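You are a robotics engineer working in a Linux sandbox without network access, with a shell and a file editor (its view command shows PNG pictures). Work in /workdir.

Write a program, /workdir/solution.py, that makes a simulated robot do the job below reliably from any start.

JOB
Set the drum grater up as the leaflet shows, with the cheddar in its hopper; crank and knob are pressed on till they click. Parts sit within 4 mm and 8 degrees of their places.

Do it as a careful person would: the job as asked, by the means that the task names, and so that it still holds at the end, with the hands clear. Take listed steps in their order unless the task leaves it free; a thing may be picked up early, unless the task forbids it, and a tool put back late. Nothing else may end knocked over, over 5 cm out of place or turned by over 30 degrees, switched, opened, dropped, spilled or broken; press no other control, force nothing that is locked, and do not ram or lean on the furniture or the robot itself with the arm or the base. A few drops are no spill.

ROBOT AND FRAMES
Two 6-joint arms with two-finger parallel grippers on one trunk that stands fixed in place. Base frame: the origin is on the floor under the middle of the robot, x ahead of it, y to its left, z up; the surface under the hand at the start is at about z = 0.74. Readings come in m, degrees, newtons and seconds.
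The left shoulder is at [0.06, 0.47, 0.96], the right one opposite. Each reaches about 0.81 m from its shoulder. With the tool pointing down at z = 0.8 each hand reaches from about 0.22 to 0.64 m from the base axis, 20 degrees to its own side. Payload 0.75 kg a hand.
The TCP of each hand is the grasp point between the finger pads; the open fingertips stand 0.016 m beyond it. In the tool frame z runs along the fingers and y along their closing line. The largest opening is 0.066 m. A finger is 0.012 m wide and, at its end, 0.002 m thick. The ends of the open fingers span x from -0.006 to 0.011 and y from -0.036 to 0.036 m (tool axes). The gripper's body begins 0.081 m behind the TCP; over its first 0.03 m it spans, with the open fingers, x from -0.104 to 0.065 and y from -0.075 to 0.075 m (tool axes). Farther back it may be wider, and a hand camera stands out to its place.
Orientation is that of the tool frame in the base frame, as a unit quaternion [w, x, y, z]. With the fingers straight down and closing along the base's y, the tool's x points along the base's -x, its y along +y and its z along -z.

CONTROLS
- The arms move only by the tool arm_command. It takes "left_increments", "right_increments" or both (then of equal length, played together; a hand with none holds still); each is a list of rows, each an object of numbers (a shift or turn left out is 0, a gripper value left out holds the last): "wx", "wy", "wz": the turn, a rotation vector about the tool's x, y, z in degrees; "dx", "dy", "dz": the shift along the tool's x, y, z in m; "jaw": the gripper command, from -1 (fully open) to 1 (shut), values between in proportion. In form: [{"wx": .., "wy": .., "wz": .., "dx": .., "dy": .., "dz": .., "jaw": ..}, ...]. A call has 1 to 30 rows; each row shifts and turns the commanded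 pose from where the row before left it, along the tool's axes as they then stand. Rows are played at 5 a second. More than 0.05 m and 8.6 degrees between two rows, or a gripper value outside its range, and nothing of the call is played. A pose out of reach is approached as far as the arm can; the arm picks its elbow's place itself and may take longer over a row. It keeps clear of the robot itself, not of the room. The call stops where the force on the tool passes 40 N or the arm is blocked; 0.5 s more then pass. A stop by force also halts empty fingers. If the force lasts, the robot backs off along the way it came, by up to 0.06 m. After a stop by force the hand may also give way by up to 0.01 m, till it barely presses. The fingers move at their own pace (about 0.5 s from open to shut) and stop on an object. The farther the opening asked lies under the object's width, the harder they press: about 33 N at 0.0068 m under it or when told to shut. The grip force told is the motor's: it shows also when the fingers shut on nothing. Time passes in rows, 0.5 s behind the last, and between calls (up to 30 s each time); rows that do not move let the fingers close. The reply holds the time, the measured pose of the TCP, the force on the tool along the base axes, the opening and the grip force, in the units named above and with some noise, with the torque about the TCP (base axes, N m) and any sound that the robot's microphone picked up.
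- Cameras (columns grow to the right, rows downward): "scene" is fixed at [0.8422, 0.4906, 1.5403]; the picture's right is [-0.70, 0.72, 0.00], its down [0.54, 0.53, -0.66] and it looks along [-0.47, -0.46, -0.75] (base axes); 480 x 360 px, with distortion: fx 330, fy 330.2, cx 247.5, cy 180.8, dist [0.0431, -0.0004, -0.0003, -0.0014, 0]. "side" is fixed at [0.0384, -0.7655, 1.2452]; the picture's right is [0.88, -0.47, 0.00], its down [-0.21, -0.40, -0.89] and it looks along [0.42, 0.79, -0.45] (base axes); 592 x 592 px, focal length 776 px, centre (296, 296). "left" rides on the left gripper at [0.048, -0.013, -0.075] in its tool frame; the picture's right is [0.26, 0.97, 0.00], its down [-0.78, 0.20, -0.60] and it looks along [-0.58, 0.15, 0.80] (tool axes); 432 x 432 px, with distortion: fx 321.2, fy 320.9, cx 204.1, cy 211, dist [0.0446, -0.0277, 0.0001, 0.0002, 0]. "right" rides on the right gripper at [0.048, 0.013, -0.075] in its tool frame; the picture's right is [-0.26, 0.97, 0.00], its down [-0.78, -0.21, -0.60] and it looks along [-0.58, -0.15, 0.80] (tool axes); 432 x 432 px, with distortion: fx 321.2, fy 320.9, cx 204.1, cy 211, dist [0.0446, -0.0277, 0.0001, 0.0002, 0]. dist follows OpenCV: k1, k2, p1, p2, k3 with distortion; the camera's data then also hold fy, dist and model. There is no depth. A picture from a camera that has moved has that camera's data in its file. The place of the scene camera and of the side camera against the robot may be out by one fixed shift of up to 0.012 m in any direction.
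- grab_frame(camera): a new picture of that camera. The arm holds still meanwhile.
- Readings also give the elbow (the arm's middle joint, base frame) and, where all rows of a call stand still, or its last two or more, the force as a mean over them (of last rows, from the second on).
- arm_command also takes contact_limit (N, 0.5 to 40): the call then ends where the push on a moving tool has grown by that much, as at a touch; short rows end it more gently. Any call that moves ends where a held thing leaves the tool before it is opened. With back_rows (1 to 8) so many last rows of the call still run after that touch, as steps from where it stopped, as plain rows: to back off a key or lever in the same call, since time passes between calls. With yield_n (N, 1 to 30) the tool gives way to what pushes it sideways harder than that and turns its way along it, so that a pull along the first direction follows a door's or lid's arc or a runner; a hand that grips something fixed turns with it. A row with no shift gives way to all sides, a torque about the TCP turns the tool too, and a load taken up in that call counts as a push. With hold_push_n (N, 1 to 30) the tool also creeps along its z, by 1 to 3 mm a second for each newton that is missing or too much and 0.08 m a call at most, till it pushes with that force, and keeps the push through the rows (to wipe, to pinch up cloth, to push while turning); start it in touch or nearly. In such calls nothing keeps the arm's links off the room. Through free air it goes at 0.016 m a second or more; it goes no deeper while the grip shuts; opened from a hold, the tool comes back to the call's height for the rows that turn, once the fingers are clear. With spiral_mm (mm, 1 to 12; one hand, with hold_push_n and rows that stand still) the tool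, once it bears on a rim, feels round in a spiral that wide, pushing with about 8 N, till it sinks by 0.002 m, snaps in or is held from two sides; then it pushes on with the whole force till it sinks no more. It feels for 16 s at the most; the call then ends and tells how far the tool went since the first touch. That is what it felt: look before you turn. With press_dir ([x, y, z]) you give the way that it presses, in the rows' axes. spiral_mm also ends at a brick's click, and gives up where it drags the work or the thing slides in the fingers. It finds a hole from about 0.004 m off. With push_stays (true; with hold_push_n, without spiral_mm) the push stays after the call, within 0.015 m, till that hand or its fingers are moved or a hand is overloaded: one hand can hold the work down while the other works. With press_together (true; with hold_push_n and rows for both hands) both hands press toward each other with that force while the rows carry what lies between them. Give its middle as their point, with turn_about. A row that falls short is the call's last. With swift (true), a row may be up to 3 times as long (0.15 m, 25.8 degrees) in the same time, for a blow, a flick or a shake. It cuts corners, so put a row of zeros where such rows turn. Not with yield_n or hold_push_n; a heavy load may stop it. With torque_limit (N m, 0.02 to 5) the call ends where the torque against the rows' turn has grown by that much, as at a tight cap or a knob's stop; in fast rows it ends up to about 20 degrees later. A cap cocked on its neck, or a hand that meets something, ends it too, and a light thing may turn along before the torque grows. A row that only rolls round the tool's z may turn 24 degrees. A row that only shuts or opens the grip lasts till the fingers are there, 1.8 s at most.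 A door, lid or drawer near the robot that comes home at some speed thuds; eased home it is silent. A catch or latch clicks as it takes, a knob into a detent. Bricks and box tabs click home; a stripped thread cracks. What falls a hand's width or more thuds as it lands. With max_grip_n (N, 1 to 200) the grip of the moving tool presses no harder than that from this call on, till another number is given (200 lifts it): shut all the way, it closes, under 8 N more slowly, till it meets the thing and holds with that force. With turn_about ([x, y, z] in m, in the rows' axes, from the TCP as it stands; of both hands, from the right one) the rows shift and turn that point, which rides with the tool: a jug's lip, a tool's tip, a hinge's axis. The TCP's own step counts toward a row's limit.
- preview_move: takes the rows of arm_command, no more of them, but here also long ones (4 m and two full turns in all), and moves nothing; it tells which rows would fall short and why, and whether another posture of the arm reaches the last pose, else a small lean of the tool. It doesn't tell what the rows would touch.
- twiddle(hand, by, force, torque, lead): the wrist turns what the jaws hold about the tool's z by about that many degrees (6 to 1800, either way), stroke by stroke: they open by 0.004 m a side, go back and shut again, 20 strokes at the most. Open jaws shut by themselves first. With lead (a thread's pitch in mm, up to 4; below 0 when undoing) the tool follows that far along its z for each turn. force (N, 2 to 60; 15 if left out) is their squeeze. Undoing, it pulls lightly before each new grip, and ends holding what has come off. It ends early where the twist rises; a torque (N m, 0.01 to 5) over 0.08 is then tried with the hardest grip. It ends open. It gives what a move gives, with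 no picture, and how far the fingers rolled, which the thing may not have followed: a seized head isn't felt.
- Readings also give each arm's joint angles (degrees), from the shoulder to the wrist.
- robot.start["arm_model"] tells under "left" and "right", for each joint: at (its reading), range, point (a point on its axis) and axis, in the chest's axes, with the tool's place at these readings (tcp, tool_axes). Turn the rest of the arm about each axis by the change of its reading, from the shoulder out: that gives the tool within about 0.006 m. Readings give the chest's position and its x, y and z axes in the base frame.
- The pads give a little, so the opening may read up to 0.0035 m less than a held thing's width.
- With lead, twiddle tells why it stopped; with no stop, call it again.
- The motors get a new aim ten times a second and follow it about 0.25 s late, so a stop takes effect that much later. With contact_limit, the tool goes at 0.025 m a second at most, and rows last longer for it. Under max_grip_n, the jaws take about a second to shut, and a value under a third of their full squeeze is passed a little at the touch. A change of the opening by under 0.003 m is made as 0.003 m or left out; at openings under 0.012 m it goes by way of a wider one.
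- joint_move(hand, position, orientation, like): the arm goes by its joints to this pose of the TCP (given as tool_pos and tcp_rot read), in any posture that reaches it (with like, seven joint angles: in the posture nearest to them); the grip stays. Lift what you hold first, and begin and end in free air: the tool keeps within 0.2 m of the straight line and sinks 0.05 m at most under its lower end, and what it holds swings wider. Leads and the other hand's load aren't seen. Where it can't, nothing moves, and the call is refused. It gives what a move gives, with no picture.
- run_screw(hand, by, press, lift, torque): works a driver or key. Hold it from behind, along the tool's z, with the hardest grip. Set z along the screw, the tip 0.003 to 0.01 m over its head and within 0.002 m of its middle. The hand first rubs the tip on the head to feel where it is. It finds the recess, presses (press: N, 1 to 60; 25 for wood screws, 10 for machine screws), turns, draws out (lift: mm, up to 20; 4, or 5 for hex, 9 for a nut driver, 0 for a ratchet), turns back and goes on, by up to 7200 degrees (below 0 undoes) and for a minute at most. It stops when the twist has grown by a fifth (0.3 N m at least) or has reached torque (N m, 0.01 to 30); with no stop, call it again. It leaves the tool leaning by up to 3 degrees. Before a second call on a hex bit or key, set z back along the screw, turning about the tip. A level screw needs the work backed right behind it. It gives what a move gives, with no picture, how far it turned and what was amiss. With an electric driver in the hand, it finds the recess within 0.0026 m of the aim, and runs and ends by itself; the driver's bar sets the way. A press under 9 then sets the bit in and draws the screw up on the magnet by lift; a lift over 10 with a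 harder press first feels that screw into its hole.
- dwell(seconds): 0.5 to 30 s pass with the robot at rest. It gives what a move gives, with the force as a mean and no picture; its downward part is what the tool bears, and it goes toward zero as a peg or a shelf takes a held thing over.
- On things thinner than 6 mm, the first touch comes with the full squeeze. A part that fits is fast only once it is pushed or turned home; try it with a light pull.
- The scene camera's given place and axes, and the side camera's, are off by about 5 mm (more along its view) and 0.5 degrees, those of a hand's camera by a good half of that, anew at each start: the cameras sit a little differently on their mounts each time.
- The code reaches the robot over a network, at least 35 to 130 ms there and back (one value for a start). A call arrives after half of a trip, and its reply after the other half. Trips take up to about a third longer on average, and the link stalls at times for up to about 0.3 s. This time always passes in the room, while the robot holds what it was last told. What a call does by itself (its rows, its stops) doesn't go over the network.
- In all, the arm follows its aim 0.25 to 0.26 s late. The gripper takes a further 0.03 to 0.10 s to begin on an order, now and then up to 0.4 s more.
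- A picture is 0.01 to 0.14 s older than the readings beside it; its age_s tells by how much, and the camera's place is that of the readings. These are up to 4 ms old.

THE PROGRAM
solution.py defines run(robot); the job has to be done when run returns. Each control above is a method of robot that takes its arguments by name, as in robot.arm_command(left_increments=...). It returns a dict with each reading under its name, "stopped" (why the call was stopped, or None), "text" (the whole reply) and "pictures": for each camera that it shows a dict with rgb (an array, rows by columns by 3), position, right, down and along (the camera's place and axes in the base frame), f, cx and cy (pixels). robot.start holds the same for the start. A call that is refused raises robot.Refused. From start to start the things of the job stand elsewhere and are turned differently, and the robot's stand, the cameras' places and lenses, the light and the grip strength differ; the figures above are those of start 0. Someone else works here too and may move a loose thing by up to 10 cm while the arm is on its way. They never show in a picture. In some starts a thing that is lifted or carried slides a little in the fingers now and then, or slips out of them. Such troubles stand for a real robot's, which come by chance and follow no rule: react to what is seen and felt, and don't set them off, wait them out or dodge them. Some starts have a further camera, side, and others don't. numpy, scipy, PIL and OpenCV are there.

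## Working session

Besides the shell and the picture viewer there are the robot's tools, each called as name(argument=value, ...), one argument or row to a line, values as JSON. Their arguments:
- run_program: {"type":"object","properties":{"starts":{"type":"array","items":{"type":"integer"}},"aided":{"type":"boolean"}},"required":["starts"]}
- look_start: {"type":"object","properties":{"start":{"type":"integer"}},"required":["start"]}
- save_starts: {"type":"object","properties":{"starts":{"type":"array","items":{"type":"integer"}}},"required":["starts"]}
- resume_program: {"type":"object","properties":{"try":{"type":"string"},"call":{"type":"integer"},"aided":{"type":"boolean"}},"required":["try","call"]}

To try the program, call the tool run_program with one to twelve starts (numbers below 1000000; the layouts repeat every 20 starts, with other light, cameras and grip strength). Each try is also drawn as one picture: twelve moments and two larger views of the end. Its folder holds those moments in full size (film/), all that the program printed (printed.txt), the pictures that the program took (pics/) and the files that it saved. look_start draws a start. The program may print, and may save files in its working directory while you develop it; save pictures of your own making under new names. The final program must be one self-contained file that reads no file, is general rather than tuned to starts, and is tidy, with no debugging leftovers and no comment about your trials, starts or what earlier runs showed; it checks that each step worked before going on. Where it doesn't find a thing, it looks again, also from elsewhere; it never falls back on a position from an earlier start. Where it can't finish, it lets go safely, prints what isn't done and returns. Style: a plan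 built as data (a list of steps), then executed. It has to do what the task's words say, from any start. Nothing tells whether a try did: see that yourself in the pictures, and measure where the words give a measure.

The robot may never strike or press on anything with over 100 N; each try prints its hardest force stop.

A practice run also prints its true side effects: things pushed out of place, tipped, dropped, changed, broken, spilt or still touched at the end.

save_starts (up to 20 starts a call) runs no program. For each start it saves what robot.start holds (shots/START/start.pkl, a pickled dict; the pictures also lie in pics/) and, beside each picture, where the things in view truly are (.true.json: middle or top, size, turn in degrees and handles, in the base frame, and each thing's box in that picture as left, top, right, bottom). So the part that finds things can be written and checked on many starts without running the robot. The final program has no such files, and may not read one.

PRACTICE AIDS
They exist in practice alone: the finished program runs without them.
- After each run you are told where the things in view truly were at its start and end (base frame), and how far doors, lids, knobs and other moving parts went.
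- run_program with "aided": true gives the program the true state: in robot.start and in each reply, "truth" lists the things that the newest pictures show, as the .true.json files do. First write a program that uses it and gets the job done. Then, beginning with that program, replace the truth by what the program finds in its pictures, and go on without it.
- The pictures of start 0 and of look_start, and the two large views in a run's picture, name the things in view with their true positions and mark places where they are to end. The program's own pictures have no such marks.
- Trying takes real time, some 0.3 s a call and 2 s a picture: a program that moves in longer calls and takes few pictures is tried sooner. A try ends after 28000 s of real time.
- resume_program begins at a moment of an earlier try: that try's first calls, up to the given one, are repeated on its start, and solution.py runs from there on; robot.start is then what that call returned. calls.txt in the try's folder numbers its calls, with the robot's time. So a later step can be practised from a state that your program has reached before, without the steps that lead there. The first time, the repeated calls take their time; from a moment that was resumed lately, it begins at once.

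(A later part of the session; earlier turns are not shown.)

```bash
cd /workdir && cat src/d_belief.py src/g_rig.py src/h_plan.py
```

```text
# ---------------------------------------------------------------- what is known

Stance = namedtuple('Stance', 'q gap play')


class Belief:
    """A Kalman filter over a tree of poses.

    A thing hangs on the room (parent None), on a hand or on another thing. Each arm brings the
    errors of its stand, its joints and its camera mount, and some play that is new in every posture.
    """

    def __init__(self):
        self.names, self.parent, self.value, self.cov = [], {}, {}, np.zeros((0, 0))
        self.stances, self.table = {}, np.array([[0.14, -0.9], [0.95, 0.9]])
        for side in SIDES:
            self.add((side, 'stand'), shift(*SHOULDER[side]), spread(4, 0.3))
            self.add((side, 'joints'), np.zeros(6), np.radians([0.5, 0.6, 0.8, 2, 2, 2]))
            self.add((side, 'mount'), MOUNT[side], spread((1.6, 1.6, 3.8), 0.25))

    def __contains__(self, name):
        return name in self.value

    @property
    def things(self):
        return [name for name in self.names if name in SHAPES]

    def over_table(self, points, margin=0.0):
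        return np.all((points[..., :2] > self.table[0] + margin) & (points[..., :2] < self.table[1] - margin), -1)

    def span(self, name):
        first = 6 * self.names.index(name)
        return slice(first, first + 6)

    def add(self, name, value, sigma, parent=None):
        self.drop(name)
        self.names.append(name)
        self.parent[name], self.value[name] = parent, value
        self.cov = np.pad(self.cov, (0, 6))
        self.cov[-6:, -6:] = np.diag(sigma ** 2)

    def drop(self, name):
        if name in self:
            self.cov = np.delete(np.delete(self.cov, self.span(name), 0), self.span(name), 1)
            self.names.remove(name)
            del self.value[name], self.parent[name]

    def locate(self, name, stances=None):
        """The true pose of a thing, tool or camera, and how it twists with the filter's state."""
        stances = stances or self.stances
        if name is None:
            return np.eye(4), np.zeros((6, len(self.cov)))
        if name in SIDES:
            q, _, play = stances[name]
            q = q + self.value[name, 'joints']
            stand, A = self.locate((name, 'stand'), stances)
            stand = stand @ shift(*-SHOULDER[name])
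            T = stand @ forward(name, q) @ self.value.get(play, np.eye(4))
            A[:, self.span((name, 'joints'))] = adjoint(stand) @ jacobian(name, q, np.zeros(3))
            if play in self:
                A[:, self.span(play)] = adjoint(T)
            return T, A
        T, A = self.locate(name[0] if name[1] == 'mount' else self.parent[name], stances)
        T = T @ self.value[name]
        A[:, self.span(name)] = adjoint(T)
        return T, A

    def pose(self, name, stances=None):
        return self.locate(name, stances)[0]

    def tool_at(self, side, q):
        """Where the tool truly is at these joint readings."""
        return self.value[side, 'stand'] @ shift(*-SHOULDER[side]) @ forward(side, q + self.value[side, 'joints'])

    def joints_for(self, side, T):
        """The joint readings at which the tool truly is at T."""
        return inverse(side, shift(*SHOULDER[side]) @ inv(self.value[side, 'stand']) @ T) - self.value[side, 'joints']

    def lineage(self, name):
        """A thing and all that it rides on."""
        return [name] + (self.lineage(self.parent[name]) if self.parent.get(name) else [])

    def carrier(self, name):
        """The hand that a thing rides with, or None."""
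        return next((side for side in SIDES if side in self.lineage(name)), None)

    def relabel(self, name, twin):
        """Turns a part's frame by one of its symmetries."""
        change = np.eye(len(self.cov))
        change[self.span(name), self.span(name)] = adjoint(inv(twin))
        self.value[name], self.cov = self.value[name] @ twin, change @ self.cov @ change.T

    def hang(self, name, parent):
        """Hangs a thing on another parent where it is, with all that is known of it."""
        (T, A), (U, B) = self.locate(name), self.locate(parent)
        change = np.eye(len(self.cov))
        change[self.span(name)] = adjoint(inv(T)) @ (A - B)
        self.cov = change @ self.cov @ change.T
        self.parent[name], self.value[name] = parent, inv(U) @ T

    def loosen(self, name, sigma, where=None):
        """The thing may have moved by sigma along and about the axes of a frame (its own middle by default)."""
        A = adjoint(shift(*SHAPES[name].middle) if where is None else inv(self.pose(name)) @ where)
        self.cov[self.span(name), self.span(name)] += A @ np.diag(sigma ** 2) @ A.T

    def tie(self, name, goal, where, sigma, against=None):
        """The thing is known to lie at the goal, to within sigma along and about the axes of a frame."""
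        (T, A), (_, B) = self.locate(name), self.locate(against)
        rows = adjoint(inv(where)) @ (A - B) / sigma[:, None]
        miss = delta(inv(where) @ goal @ inv(T) @ where, np.eye(4)) / sigma
        self.sharpen(rows.T @ rows)
        self.correct(self.cov @ rows.T @ miss)

    def doubt(self, name, against, where, stances=None):
        """The covariance of one pose against another, in the axes of a frame."""
        A = adjoint(inv(where)) @ (self.locate(name, stances)[1] - self.locate(against, stances)[1])
        return A @ self.cov @ A.T

    def sharpen(self, information):
        cov = np.linalg.solve(np.eye(len(self.cov)) + self.cov @ information, self.cov)
        self.cov = (cov + cov.T) / 2

    def correct(self, step):
        for name, d in zip(self.names, step.reshape(-1, 6)):
            value = self.value[name]
            self.value[name] = value + d if value.ndim == 1 else value @ nudged(np.eye(4), d)

    def copy(self):
        twin = Belief()
        twin.names, twin.parent, twin.value = list(self.names), dict(self.parent), dict(self.value)
        twin.cov, twin.stances, twin.table = self.cov.copy(), dict(self.stances), self.table
        return twin


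# ---------------------------------------------------------------- moving

OPEN = 0.066
STIFFNESS = np.array([100, 265, 227, 30, 37, 10])
SCATTER = np.radians([0.11, 0.17, 0.2, 0.17, 0.17, 0.2])


def lead(side, q, heading):
    """How far the command has to run ahead of joints that head one way, against weight and friction."""
    tool, axes, origins = linkage(side, q)
    weight = -np.cross(axes, origins[3] + 0.1 * tool[:3, 2] - origins)[:, 2]
    friction = np.array([0.16, 0.32 + 1.66 * abs(weight[1]), 0.46, 0.16, 0.28, 0.19])
    return np.radians(heading * friction - weight * np.array([0, 2.4, 1.8, 4, 2, 0]))


class Arm:
    """One arm's latest readings, and the joint angles that it was last told."""

    def __init__(self, side, reading):
        self.side, self.gain, self.anchor = side, None, np.full(6, 9.0)
        self.read(reading)
        self.forget()

    def forget(self):
        """The robot has set the command itself; it is learnt anew from where the joints come to rest."""
        self.told, self.lessons = self.q + 0.5 * lead(self.side, self.q, 0), np.zeros(6)

    def read(self, reading):
        """The joints read coarsely, so they are sharpened with the tool's pose."""
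        q = np.radians(reading[self.side + '_joint angles'])[[0, 1, 3, 4, 5, 6]]
        tool = pose(Rotation.from_quat(np.roll(reading[self.side + '_tcp_rot'], -1)).as_matrix(),
                    reading[self.side + '_tool_pos'])
        sigma = spread(0.2, 0.08)
        J = jacobian(self.side, q, tool[:3, 3]) / sigma[:, None]
        miss = delta(tool, forward(self.side, q)) / sigma
        self.q = q + np.linalg.solve(J.T @ J + np.eye(6) / (0.04 * DEG) ** 2, J.T @ miss)
        self.gap, self.force = reading[self.side + '_finger_gap'], np.array(reading[self.side + '_wrist_force'])

    def orders(self, path):
        """The commands that make the joints follow a path and wait at its end."""
        heading, orders = np.zeros(6), []
        for before, q in zip([self.q, *path], path):
            heading = np.clip(heading + (q - before) / (0.1 * DEG), -1, 1)
            orders.append(q + lead(self.side, q, heading))
        return orders + orders[-1:] * 2

    def rows(self, orders):
        rows = []
        for q in orders:
            q = np.clip(q, LIMITS[:, 0] - 5 * DEG, LIMITS[:, 1] + 5 * DEG)
            count = int(max(np.array(apart(forward(self.side, self.told), forward(self.side, q))) / (0.045, 8))) + 1
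            poses = [forward(self.side, between) for between in np.linspace(self.told, q, count + 1)]
            for A, B in zip(poses, poses[1:]):
                step = delta(inv(A) @ B, np.eye(4)) / spread(1000, 1)
                rows.append(dict(zip(('dx', 'dy', 'dz', 'wx', 'wy', 'wz'), step.tolist())))
            self.told = q
        return rows


def paced(side, waypoints, speed):
    """One posture for each row along straight lines in the joints, easing in and out."""
    fine = np.vstack([np.linspace(a, b, 12) for a, b in zip(waypoints, waypoints[1:])])
    tools = [forward(side, q) for q in fine]
    steps = [max(*(np.array(apart(A, B)) / (speed / 5, 40 * speed)), np.abs(a - b).max() / (50 * speed * DEG))
             for A, B, a, b in zip(tools, tools[1:], fine, fine[1:])]
    along = np.r_[0, np.cumsum(steps)]
    count = int(along[-1]) + (3 if along[-1] > 1 else 1)
    pace = np.minimum(1, 0.4 * np.minimum(np.arange(count) + 1, count - np.arange(count)))
    return list(np.transpose([np.interp(pace.cumsum() / pace.sum() * along[-1], along, column) for column in fine.T]))


class Rig:
    """The robot, with what is believed of it and of the things before it."""

    def __init__(self, robot):
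        self.robot, self.belief, self.plays, self.heard, self.doubtful = robot, Belief(), 0, '', set()
        self.arms = {side: Arm(side, robot.start) for side in SIDES}
        self.note_stances()

    def note_stances(self):
        belief = self.belief
        for side, arm in self.arms.items():
            if np.abs(arm.q - arm.anchor).max() > 3 * DEG:
                self.plays, arm.anchor = self.plays + 1, arm.q
                belief.add(('play', self.plays), np.eye(4), spread(0.4, 0.12))
                belief.stances[side] = Stance(arm.q, arm.gap, ('play', self.plays))
            belief.stances[side] = Stance(arm.q, arm.gap, belief.stances[side].play)
        for name in set(belief.names) - {stance.play for stance in belief.stances.values()}:
            if name[0] == 'play' and name[1] < self.plays - 14:
                belief.drop(name)

    def send(self, orders, gaps=None, rest=0, **options):
        """Plays each arm's commands and some rows of rest; raises Trouble where the robot stops."""
        rows = {side: self.arms[side].rows(qs) for side, qs in orders.items()}
        count = max(map(len, rows.values())) + rest
        for part in rows.values():
            part += [dict(dx=0.0) for _ in range(count - len(part))]
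        for side, gap in (gaps or {}).items():
            rows[side][0]['jaw'] = float(np.clip(1 - 2 * gap / OPEN, -1, 1))
        for first in range(0, count, 30):
            increments = {side + '_increments': part[first:first + 30] for side, part in rows.items()}
            reply = self.robot.arm_command(**increments, **options)
            self.heard += reply['text']
            for arm in self.arms.values():
                arm.read(reply)
            self.note_stances()
            dev_sent(self, orders, first + 30 >= count, reply, options)  #DEV
            if reply['stopped']:
                for side in orders:
                    self.arms[side].forget()
                raise Trouble(f'the arm stopped: {reply["stopped"]}')

    def follow(self, side, waypoints, speed=0.16, gap=None):
        """Goes through free air, ends with slack joints, and learns from how far they missed."""
        arm, goal = self.arms[side], waypoints[-1]
        moving = np.abs(goal - arm.q) > 0.1 * DEG
        orders = arm.orders(paced(side, [arm.q, *waypoints], speed)) + [goal + lead(side, goal, 0)]
        self.send({side: orders}, None if gap is None else {side: gap})
        dev_log('follow', side, len(orders), goal, arm.q, moving, orders[-2] - orders[-1])  #DEV
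        if apart(forward(side, goal), forward(side, arm.q))[0] > (0.015 if arm.lessons[1:3].all() else 0.03):
            self.relax(side)
            raise Trouble('the arm is held up')
        arm.lessons += moving
        arm.told = arm.told + moving * (arm.q - goal) / np.clip(arm.lessons, 1, 4)

    def relax(self, *sides):
        """Takes all push out of the arms."""
        slack = {side: self.arms[side].q + lead(side, self.arms[side].q, 0) for side in sides}
        self.send({side: np.linspace(self.arms[side].told, q, 4)[1:] for side, q in slack.items()})

    def line(self, side, goal):
        """Joint waypoints along which the tool goes straight to a goal."""
        here = self.belief.pose(side)
        play = inv(here) @ self.belief.tool_at(side, self.arms[side].q)
        path = self.belief.joints_for(side, np.array([nudged(here, delta(goal, here) * k / 4) @ play for k in (1, 2, 3, 4)]))
        if np.isnan(path).any():
            raise Trouble('the way is out of reach')
        return list(path)

    def slide(self, side, goal, speed=0.06, gap=None):
        self.follow(side, self.line(side, goal), speed, gap)

    def steer(self, side, goal, where, sigma, tries=5):
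        """Corrects the tool till it lies at the goal, to within sigma in the axes of a frame that rides with it."""
        arm, weigh = self.arms[side], adjoint(pose(where[:3, :3].T)) / sigma[:, None]
        for _ in range(tries):
            here = self.belief.pose(side) @ inv(goal) @ where
            miss, J = weigh @ delta(where, here), weigh @ jacobian(side, arm.q, here[:3, 3])
            say('   steer', miss * sigma / spread(1, 1))  #DEV
            if np.abs(miss).max() < 1:
                break

            def outcome(joints):
                """Joints stick and slip, so each one that is moved adds its scatter."""
                step = np.zeros(6)
                step[joints] = np.linalg.lstsq(J[:, joints], miss, rcond=None)[0]
                return np.sum((miss - J @ step) ** 2) + np.sum((J * joints * SCATTER) ** 2), step

            _, step = min((outcome(np.array(joints)) for joints in product((False, True), repeat=6) if any(joints)),
                          key=lambda pair: pair[0])
            self.follow(side, [arm.q + step])

    def grip(self, side, gap, force=200):
        self.send({side: []}, {side: gap}, rest=3, max_grip_n=force)

    def look(self, side):
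        view = View(side, self.robot.grab_frame(camera=side)['pictures'][side], self.belief.stances)
        view.balance(self.belief.pose(view.camera), self.arms[side].gain)
        return view


# ---------------------------------------------------------------- keeping clear

def body_cloud(shape):
    return np.vstack([shape.corners, shape.edge, shape.skin])


BODY = Shape(wedge(BLACK, (-32, 30, -75, 75, -125), (-32, 30, -75, 75, -81)),
             wedge(BLACK, (30, 66, -26, 26, -104), (40, 66, -26, 26, -66)),
             wedge(BLACK, (-104, -30, -23, 23, -158), (-104, -55, -23, 23, -102)),
             wedge(BLACK, (-34, 34, -32, 32, -225), (-34, 34, -32, 32, -125)), spacing=12)
JAW = Shape(wedge(BLACK, (-23, 21, 5.4, 26, -45), (-1.5, 8.4, 0, 2, 16.5)),
            wedge(BLACK, (-30, 32, 2, 32, -81), (-24, 30, 4, 28, -43)), spacing=5)
BODY_CLOUD, JAW_CLOUD = body_cloud(BODY), np.vstack([body_cloud(JAW), FINGER.edge[FINGER.edge[:, 2] > 4 * MM]])
EASEL = Shape(wedge(PAPER, (-101, 100, -216, 216, 0), (51, 60, -216, 216, 268)), spacing=50)
STAND = Shape(wedge(BLACK, (-300, 150, -700, 700, 600), (-300, 150, -700, 700, 760)),
              wedge(BLACK, (-200, 90, -110, 110, 700), (-200, 90, -110, 110, 1500)),
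              block(BLACK, 200, 220, 700, 1000, (60, 470)), block(BLACK, 200, 220, 700, 1000, (60, -470)), spacing=200)
TIP = np.array([3.45, 0, 13.5]) * MM
HOME = np.radians([20, -25, 105, 0, 85, 0])


class Room:
    """What one arm has to keep clear of."""

    def __init__(self, belief, side, without=()):
        self.belief, self.side, self.limb = belief, side, None
        solids = {name: (EASEL if name == 'leaflet' else SHAPES[name], belief.pose(name))
                  for name in belief.things if name not in without and belief.carrier(name) != side}
        solids['stand'] = STAND, np.eye(4)
        if OTHER[side] not in without:
            q, gap, _ = belief.stances[OTHER[side]]
            tool = belief.tool_at(OTHER[side], q)
            solids.update(enumerate([(BODY, tool)] + [(JAW, T) for T in fingers(tool, gap)]))
            self.limb = cKDTree(np.linspace(*linkage(OTHER[side], q)[2][2:4], 16))
        self.solids = {name: (shape, inv(T), apply(T, shape.middle)) for name, (shape, T) in solids.items()}
        held = [apply(inv(belief.pose(side)) @ belief.pose(name), SHAPES[name].edge[::3])
                for name in belief.things if belief.carrier(name) == side and name not in without]
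        self.load = np.vstack([np.zeros((0, 3))] + held)

    def distances(self, points, far=0.04, floor=True):
        out = np.minimum(points[:, 2] - TABLE_TOP * floor, far)
        for shape, to_solid, centre in self.solids.values():
            near = np.flatnonzero(((points - centre) ** 2).sum(1) < (shape.radius + far) ** 2)
            if len(near):
                out[near] = np.minimum(out[near], shape.distance(apply(to_solid, points[near])))
        if self.limb:
            out = np.minimum(out, self.limb.query(points, distance_upper_bound=0.14)[0] - 0.045)
        return out

    def margin(self, tool, gap):
        """The fingers' and the load's least distance from anything; the gripper's body has to keep further off."""
        jaws = np.vstack([apply(T, JAW_CLOUD) for T in fingers(tool, gap)] + [apply(tool, self.load)])
        return min(self.distances(jaws).min(), self.distances(apply(tool, BODY_CLOUD)).min() - 6 * MM)

    def margin_at(self, q, gap):
        forearm = self.distances(np.linspace(*linkage(self.side, q)[2][2:4], 10), 0.09).min() - 0.05
        return min(forearm, self.margin(self.belief.tool_at(self.side, q), gap))

    def in_sight(self, eye, points, without=()):
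        seen = np.ones(len(points), bool)
        for name, (shape, to_solid, _) in self.solids.items():
            if name not in without:
                seen &= ~shape.hides(apply(to_solid, eye), apply(to_solid, points))
        return seen

    def route(self, start, goal, gap):
        """Joint waypoints from start to goal that keep well clear, as far as the two ends let them, or None."""
        ends = [(self.belief.tool_at(self.side, q), self.margin_at(q, gap)) for q in (start, goal)]

        def free(q):
            tool = self.belief.tool_at(self.side, q)
            wanted = min(margin - 2 * MM + 0.2 * max(apart(tool, T)[0] - 0.01, 0) for T, margin in ends)
            return self.margin_at(q, gap) > min(wanted, 0.025)

        def passable(a, b):
            count = int(np.abs(a - b) @ (0.6, 0.6, 0.4, 0.2, 0.2, 0.1) / 0.02) + 2
            return all(free(a + (b - a) * share) for share in RANDOM.permutation(np.linspace(0, 1, count)))

        def lifted(T, height):
            away = np.r_[RANDOM.normal(size=2) * height / 3, height] - T[:3, 2] * RANDOM.uniform(0, height)
            return self.belief.joints_for(self.side, moved(T, away))

        def length(path):
            return sum(np.linalg.norm((a - b) * (2, 2, 1.5, 1, 1, 0.7)) for a, b in zip(path, path[1:]))

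        paths = [[start, goal]]
        for height in np.repeat((0.03, 0.06, 0.1, 0.15, 0.22), 8):
            up, down = (lifted(T, height) for T, _ in ends)
            over = (start + goal) / 2 + RANDOM.normal(size=6) * height - (0, 3 * height, 0, 0, 0, 0)
            for between in ([up], [down], [over], [up, down], [up, over, down], [up, HOME, down]):
                if allowed(np.array(between)).all():
                    paths.append([start, *between, goal])
        for path in sorted(paths, key=length):
            if all(map(free, path[1:-1])) and all(passable(a, b) for a, b in zip(path, path[1:])):
                return path[1:]
        return None


def strain(q):
    """A cost that grows toward the stretched elbow, the straight wrist and the joints' limits."""
    room = np.minimum(q - LIMITS[:, 0], LIMITS[:, 1] - q) / np.radians([20, 15, 35, 30, 25, 20])
    return np.nan_to_num(2 * np.sum(np.maximum(1 - room, 0) ** 2, -1) + 0.1 * q[..., 3] ** 2, nan=np.inf)


def viewpoint(belief, side, points, distance, avoid=(), rise=45, prefer=None, without=()):
    """The cost and posture in which a hand's camera best sees some points, from another side than the eyes to avoid."""
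    room, centre = Room(belief, side, [name for name in without if name in SIDES]), points.mean(0)
    here, gap, _ = belief.stances[side]
    aim = frame(MOUNT[side][:3, 3], MOUNT[side][:3, :3] @ (0, -0.2, 1), Y)
    reach, height, bearing, roll = np.array(list(product((1, 1.3, 1.7), range(10, 90, 15), range(0, 360, 15), (-40, 0, 40)))).T
    R = Rotation.from_euler('ZYZ', np.c_[bearing, 90 + height, roll], degrees=True).as_matrix()
    ways = -R[:, :, 2]
    eyes = centre + ways * distance * reach[:, None]
    q = belief.joints_for(side, stacked(R, eyes) @ inv(aim))
    costs = (strain(q) + (reach - 1) + ((height - rise) / 45) ** 2 + 0.2 * np.abs(np.nan_to_num(q) - here).max(1)
             + sum(4 * np.maximum(np.abs(ways @ unit(eye - centre)) - 0.4, 0) ** 2 for eye in avoid)
             + (0 if prefer is None else 2 * (1 - np.abs(ways @ prefer))))
    best = (np.inf, None)
    for k in np.argsort(costs):
        if costs[k] < best[0] and room.margin_at(q[k], gap if len(room.load) else OPEN) > 0.028:
            cost = costs[k] + 4 * (1 - room.in_sight(eyes[k], points, without).mean())
            best = min(best, (cost, q[k]), key=lambda pair: pair[0])
    return best


def travel(rig, side, q, gap=None):
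    """Takes an arm to a posture by a clear way; an idle other arm that is in the way goes home first."""
    belief, arm, other = rig.belief, rig.arms[side], OTHER[side]
    width, room = max(arm.gap, gap or 0), Room(belief, side)
    crowded = room.margin_at(q, width) < min(Room(belief, side, [other]).margin_at(q, width), 0.025)
    path = None if crowded else room.route(arm.q, q, width)
    if path is None and other not in belief.parent.values() and np.abs(rig.arms[other].q - HOME).max() > 0.1:
        way_home = Room(belief, other).route(rig.arms[other].q, HOME, rig.arms[other].gap)
        if way_home:
            rig.follow(other, way_home)
            path = Room(belief, side).route(arm.q, q, width)
    if path is None:
        raise Trouble('no clear way was found')
    rig.follow(side, path, gap=gap)
```

```bash
cd /workdir && cat src/i_grasp.py src/j_see.py
```

```text
# ---------------------------------------------------------------- grips and seats

Pinch = namedtuple('Pinch', 'at axis width cost', defaults=(0,))
Grasp = namedtuple('Grasp', 'tool width cost')
Move = namedtuple('Move', 'side grasp start end final')
Seat = namedtuple('Seat', 'on pose out depth nose drop', defaults=((0, 0, 0), 0))
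BACK_OFF, HOVER, LIFT = 0.045, 0.016, 0.03

# Where the fingertips may close on a part (mm in its own frame), and along which line.
PINCHES = {
    'base': [Pinch((40, 0, 21), X, 41), Pinch((40, 0, 21), Y, 41)],
    'bowl': [Pinch((42.8, 0, 33), rot(1, 7) @ X, 3.5)],
    'post': [Pinch((0, 0, 45), X, 32)],
    'barrel': [Pinch((0, 0, 80), Y, 48), Pinch((0, 0, 87), X, 48, 1.5), Pinch((0, 0, 9), X, 38, 1),
               Pinch((0, 0, 9), Y, 38, 1)],
    'drum': [Pinch((0, 0, 7), X, 58), Pinch((0, 0, 40), X, 50, 0.3)],
    'crank': [Pinch((13, 0, 5), Z, 10), Pinch((0, 0, 7), Y, 15, 0.5), Pinch((31, 0, 20), X, 8, 1)],
    'knob': [Pinch((0, 0, 19), X, 24)],
    'hopper': [Pinch((0, 0, 31), X, 46)],
    'cheddar': [Pinch((0, 0, 33), X, 31.6), Pinch((0, 0, 21), X, 31.6)],
    'pusher': [Pinch((0, 0, 52), X, 22, 0.3), Pinch((0, 0, 29), X, 34)],
}

# A part's place on the one below it, the way out of it in the part's own frame, how deep it goes in from
# the first touch, the point of it that has to find the way in, and how far it is left to slide by itself.
SEATS = {
    'bowl': Seat('base', shift(-0.038, 0, 0.012), Z, 0.004),
    'post': Seat('base', shift(0.040, 0, 0.012), Z, 0.022),
    'barrel': Seat('post', shift(0, 0, 0.062), Z, 0.016),
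    'drum': Seat('barrel', pose(rot(1, 90), (-0.049, 0, 0.050)), -Z, 0.068, (0, 0, 0.082)),
    'crank': Seat('drum', shift(0.031, 0, 0.094), Z, 0.013, (-0.031, 0, 0)),
    'knob': Seat('crank', shift(0.031, 0, 0.010), Z, 0.020),
    'hopper': Seat('barrel', shift(0, 0, 0.082), Z, 0.010),
    'cheddar': Seat('hopper', shift(0, 0, -0.008), Z, 0.060, drop=0.038),
    'pusher': Seat('hopper', shift(0, 0, 0.034), Z, 0.018),
}


def opening(width):
    return min(width + 0.016, OPEN)


@lru_cache
def grasps(name):
    """The tool poses, in a part's frame, in which the fingers can come to close on it."""
    found = []
    for pinch, way, angle in product(PINCHES[name], (1, -1), range(0, 360, 10)):
        if way > 0 or name not in (*SQUARE, 'knob'):
            level = frame(np.array(pinch.at) * MM, np.cross(pinch.axis, X if pinch.axis[1] else Y), way * pinch.axis)
            tool = level @ pose(hinge(1, angle * DEG)) @ shift(*-TIP)
            hand = np.vstack([BODY_CLOUD] + [apply(T, JAW_CLOUD) for T in fingers(np.eye(4), opening(pinch.width * MM))])
            coming = np.vstack([apply(tool @ shift(0, 0, -back), hand) for back in (0, 0.01, 0.02, 0.03)])
            closed = np.vstack([apply(T, JAW_CLOUD) for T in fingers(tool, pinch.width * MM)])
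            if SHAPES[name].distance(coming).min() > 3 * MM and SHAPES[name].distance(closed).min() > -1.5 * MM:
                found.append(Grasp(tool, pinch.width * MM, pinch.cost))
    return found


def layovers(belief, name):
    """Poses at free spots in which a part may be put down on its way."""
    radius, area = SHAPES[name].radius, TABLE_GRID[::3, ::3].reshape(-1, 2)
    room = Room(belief, 'left', (name, 'right', *BOARDS))
    free = np.min([room.distances(np.c_[area, np.full(len(area), 0.77)] , 0.15, floor=False) - 0.035,
                   beyond_slab('base', belief.pose('base'), area) - 0.04,
                   np.linalg.norm(area - workplace(belief)[:2, 3], axis=1) - 0.125]
                  + [np.abs(beyond_slab(board, belief.pose(board), area)) - 0.005 for board in BOARDS], 0) > radius
    area = area[free & belief.over_table(area, radius + 0.03)]
    wishes = [middle(name, belief.pose(name))[:2]] + [(x, y * sign) for x, y in ((0.34, 0.3), (0.42, 0.5)) for sign in (1, -1)]
    spots = {tuple(area[np.linalg.norm(area - wish, axis=1).argmin()]) for wish in wishes if len(area)}
    poses = []
    for spot, rest in product(spots, RESTS[name][:2]):
        for yaw in range(0, 360 // len(twins(name)) * (1 + (name == 'cheddar')) if rest is UPRIGHT else 360, 30):
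            T = pose(rot(2, yaw) @ rest)
            height = floor_under(belief, np.array([spot]))[0] - apply(T, SHAPES[name].corners)[:, 2].min()
            poses.append(moved(T, np.r_[spot - middle(name, T)[:2], height]))
    return poses


def workplace(belief):
    """Where the base is best worked on: between the boards and near the robot, turned as in the leaflet."""
    room = np.min([beyond_slab(board, belief.pose(board), TABLE_AREA) for board in BOARDS], 0)
    cost = (np.linalg.norm(TABLE_AREA - (0.37, 0.03), axis=1) + 5 * np.maximum(0.11 - room, 0)
            + ~belief.over_table(TABLE_AREA, 0.09))
    return on_table(*TABLE_AREA[cost.argmin()], -np.pi / 2)


def plan_move(belief, name, goals, out=LIFT * Z):
    """The first of the moves that bring a part most easily to one of its goals, or with none to a free spot.

    The places are joined by the grasps that suit both; a grasp is checked in full only once it is chosen.
    """
    holder, options, turns = belief.carrier(name), list(grasps(name)), np.array(twins(name, 15))
    if holder:
        options.insert(0, Grasp(inv(belief.value[name]), belief.stances[holder].gap, 0))
    places = np.array([belief.pose(name), *goals, *layovers(belief, name)])
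    is_goal = (np.arange(len(places)) > 0) & (np.arange(len(places)) <= (len(goals) or np.inf))
    lifts = np.where(is_goal[:, None], out, LIFT * Z)
    tools = places[:, None, None] @ turns[:, None] @ np.array([grasp.tool for grasp in options])
    lowest = (tools[..., 2, :3] @ BODY.corners.T).min(-1) + tools[..., 2, 3]
    costs = np.stack([np.max([strain(belief.joints_for(side, T)) for T in
                              (tools, tools @ shift(0, 0, -BACK_OFF), moved(tools, lifts[:, None, None]))], 0)
                      + np.where(lowest < TABLE_TOP + 8 * MM, np.inf, [grasp.cost / 2 + 1.5 for grasp in options])
                      for side in SIDES], 2)
    checked = np.zeros(costs.shape, bool)
    if holder:
        costs[0], checked[0] = np.inf, True
        costs[0, 0, list(SIDES).index(holder), 0] = 0
    rooms = [Room(belief, side, (name, OTHER[side])) for side in SIDES]

    def links_of(place):
        return (best[place] + best).reshape(len(best), -1).min(1)

    best = costs.min(1)
    links = np.array([links_of(place) for place in range(len(places))])
    for _ in range(1500):
        totals, before = dijkstra(np.where(np.isinf(links), 0, links), indices=0, return_predecessors=True)
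        chain = [np.where(is_goal, totals, np.inf).argmin()]
        if chain == [0]:
            break
        while chain[0]:
            chain.insert(0, before[chain[0]])
        legs = []
        for a, b in zip(chain, chain[1:]):
            hand, k = np.unravel_index((best[a] + best[b]).argmin(), best.shape[1:])
            legs += [(place, costs[place, :, hand, k].argmin(), hand, k) for place in (a, b)]
        if all(checked[leg] for leg in legs):
            (_, first, hand, k), (place, second, _, _) = legs[:2]
            say('plan', name, chain, list(SIDES)[hand], [round(costs[leg], 2) for leg in legs], 'tool', tools[0, first, k, :3, 2], tools[place, second, k, :3, 2], options[k].width)  #DEV
            return Move(list(SIDES)[hand], options[k], turns[first], places[place] @ turns[second], is_goal[place])
        for leg in {leg for leg in legs if not checked[leg]}:
            place, turn, hand, k = leg
            T, gap = tools[place, turn, k], opening(options[k].width)
            margin = min(rooms[hand].margin(T, options[k].width),
                         *(rooms[hand].margin(U, gap) for U in (T, T @ shift(0, 0, -0.02), moved(T, lifts[place]))))
            needed = -MM if holder and k == 0 else 1.5 * MM
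            costs[leg] += np.inf if margin < needed else (max(9 * MM - margin, 0) / (6 * MM)) ** 2
            checked[leg], best[place] = True, costs[place].min(0)
            links[place] = links[:, place] = links_of(place)
    raise Trouble(f'there is no way to handle the {name}')


# ---------------------------------------------------------------- looking about

# Postures from which each hand's camera covers its half of the table.
SURVEY = {
    'right': [(60, 7, 79, 0, 84, 40), (28, 18, 61, 12, 100, -47), (21, 38, 39, 1, 113, -120), (-5, 15, 69, 7, 106, -90),
              (30, -24, 107, 5, 89, 25)],
    'left': [(54, -5, 92, 2, 81, 35), (20, 12, 70, 13, 98, -55), (14, 32, 49, 1, 109, -127), (-14, 17, 67, 7, 107, -98),
             (14, -28, 110, 8, 91, 10)],
}
IN_PLANE = spread((1, 1, 0), (0, 0, 1))


def fair(name, match):
    """Whether the edges of a thing match a picture as they do where it truly is."""
    return match > (0.33 if name == 'hopper' else 0.48)


def survey(rig):
    """Looks the table over with both hands, calibrates the arms and finds everything on it."""
    belief, views = rig.belief, []
    rig.follow('left', [HOME])
    for side, postures in SURVEY.items():
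        for q in np.radians(postures):
            rig.follow(side, [q])
            views.append(rig.look(side))
        rig.follow(side, [HOME])
        rig.arms[side].gain = np.median([view.gain for view in views if view.side == side], 0)
    refine(belief, views, SIDES, (12, 6, 3, 1.5), learn=False)
    find_slabs(belief, views)
    refine(belief, views, [*SLABS, *SIDES], (2, 1), learn=False)
    find_leaflet(belief, views)
    find_table(belief, views)
    for name in RESTS:
        if find_part(belief, views, name) < 0.42:
            belief.drop(name)
            rig.doubtful.add(name)
    refine(belief, views, [*SLABS, *SIDES, *RESTS])
    for name in set(RESTS) - rig.doubtful:
        belief.loosen(name, spread(1, 2))
    DEV['W'] = align(belief, DEV['truth']) if DEV['truth'] else np.eye(4)  #DEV
    say('survey', rig.doubtful, dev_err(belief, RESTS))  #DEV


def take_bearings(rig, views, without=()):
    """Fixes the cameras against the things that still are where they were; notes those that are gone."""
    belief = rig.belief
    names = [name for name in (*belief.things, *SIDES) if name not in ('leaflet', *without, *rig.doubtful)]
    trial = belief.copy()
    fits = refine(trial, views, names, (5, 2.5, 1.5, 1))
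    misfits = [name for name, (match, size) in fits.items() if size and not fair(name, match) and name not in SIDES]
    say('  bearings', ' '.join(f'{n}:{m:.2f}/{s:.0f}' for n, (m, s) in fits.items() if s))  #DEV
    if misfits:
        refine(belief, views, set(names) - set(misfits), (5, 2.5, 1.5, 1))
    else:
        belief.value, belief.cov = trial.value, trial.cov
    rig.doubtful |= {name for name in misfits if name in RESTS and not fair(name, 1.6 * fits[name][0]) and fits[name][1] > 12}


def track(rig, views, name, sigma, flips=()):
    """Follows a thing that may have moved by sigma, or may lie turned by one of the flips; tells whether it is seen."""
    belief = rig.belief
    T, centre = belief.pose(name), shift(*middle(name, belief.pose(name)))
    trial = belief.copy()
    match, size = refine(trial, views, [name], (4, 2, 1))[name]
    if size < 4:
        return False
    search = Search(belief, views, name)
    found = search.near(T, belief.doubt(name, views[-1].camera, centre) + np.diag(sigma ** 2))[1]
    poses = [found] + [U @ about(SHAPES[name].middle, R) for U in (found, trial.pose(name)) for R in flips]
    rival = belief.copy()
    rival_match = choose(rival, views, name, poses, np.minimum(sigma, spread(3, 4)), belief.parent[name])
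    scores = search.rate(np.array([trial.pose(name), rival.pose(name)]), 1)
    say(f'  track {name} {match:.2f}/{size:.0f} rival {rival_match:.2f}', scores, delta(trial.pose(name), T) / spread(1, 1), np.array(apart(trial.pose(name), rival.pose(name))) * (1000, 1))  #DEV
    if rival_match + scores[1] > match + scores[0] + 0.08:
        trial, (match, size) = rival, refine(rival, views, [name], (1.5, 1))[name]
    if fair(name, match):
        belief.names, belief.value, belief.cov = trial.names, trial.value, trial.cov
        rig.doubtful.discard(name)
    return fair(name, match)


def observe(rig, sides, names, sigma=spread(2, 3)):
    """Looks with some hands at some things; returns those that are not seen near where they are believed to be."""
    views = [rig.look(side) for side in sides]
    riders = [name for name in rig.belief.things if set(rig.belief.lineage(name)) & set(names)]
    take_bearings(rig, views, riders)
    lost = [name for name in names if not track(rig, views, name, sigma)]
    dev_views(rig.belief, views, 'obs_' + '_'.join(names))  #DEV
    say(' observe', DEV['calls'], sides, 'lost', lost, dev_err(rig.belief, names))  #DEV
    return lost


def look_at(rig, points, distance, views=(), **wishes):
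    """Brings the handier camera to bear on some points, from another side than earlier views, and looks."""
    eyes = [rig.belief.pose(view.camera, view.stances)[:3, 3] for view in views]
    without = wishes.pop('without', ())
    options = {side: viewpoint(rig.belief, side, points, distance, eyes, without=(*without, OTHER[side]), **wishes)
               for side in SIDES if side not in rig.belief.parent.values()}
    side = min(options, key=lambda side: options[side][0] + np.linalg.norm(points[0] - SHOULDER[side]))
    if options[side][1] is None:
        raise Trouble('there is no place to look from')
    travel(rig, side, options[side][1], OPEN)
    return rig.look(side)


def examine(rig, name):
    """Looks closely from two sides at the place where a loose part is believed to be; tells whether it is there."""
    belief, views = rig.belief, []
    T = belief.pose(name)
    for rise in (35, 50):
        views.append(look_at(rig, apply(T, SHAPES[name].skin[:12]), 0.12 + SHAPES[name].radius, views, rise=rise,
                             prefer=T[:3, 2] if name == 'knob' and not views else None, without=[name]))
    take_bearings(rig, views, [name])
    flips = {'bowl': [], 'cheddar': [], 'barrel': [rot(2, 180)],
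             'hopper': [UPTURNED] + [rot(axis, angle) for axis in (0, 1) for angle in (90, -90)]}.get(name, [UPTURNED])
    seen = track(rig, views, name, spread(3, 6), flips)
    if not seen:
        near = np.linalg.norm(TABLE_AREA - middle(name, T)[:2], axis=1) < 0.05
        seen = find_part(belief, views, name, TABLE_AREA[near]) > 0.4 and track(rig, views, name, spread(3, 6), flips)
    if seen:
        ground(belief, name)
    dev_views(belief, views, 'examine_' + name)  #DEV
    say(' examine', DEV['calls'], name, seen, dev_err(belief, [name]))  #DEV
    return seen


def locate(rig, name):
    """Makes sure of a loose part's pose; one that is not where it was is looked for nearby, then all over the table."""
    belief = rig.belief
    last = middle(name, belief.pose(name)) if name in belief else None
    if last is not None and examine(rig, name):
        return
    for nearby in (True, False, False)[last is None:]:
        belief.drop(name)
        views, area = [], TABLE_AREA
        if nearby:
            area = area[np.linalg.norm(area - last[:2], axis=1) < 0.16]
            for rise in (80, 55, 55):
                views.append(look_at(rig, np.array([[*last[:2], 0.78]]), 0.3, views, rise=rise))
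        else:
            for side, postures in SURVEY.items():
                for q in np.radians(postures):
                    if Room(belief, side, [OTHER[side]]).margin_at(q, OPEN) > 0.02:
                        travel(rig, side, q, OPEN)
                        views.append(rig.look(side))
        take_bearings(rig, views)
        for _ in range(2 if nearby else 4):
            if find_part(belief, views, name, area) > 0.15:
                area = area[np.linalg.norm(area - middle(name, belief.pose(name))[:2], axis=1) > 0.04]
                if examine(rig, name):
                    return
    belief.drop(name)
    raise Trouble(f'the {name} is nowhere in sight')
```

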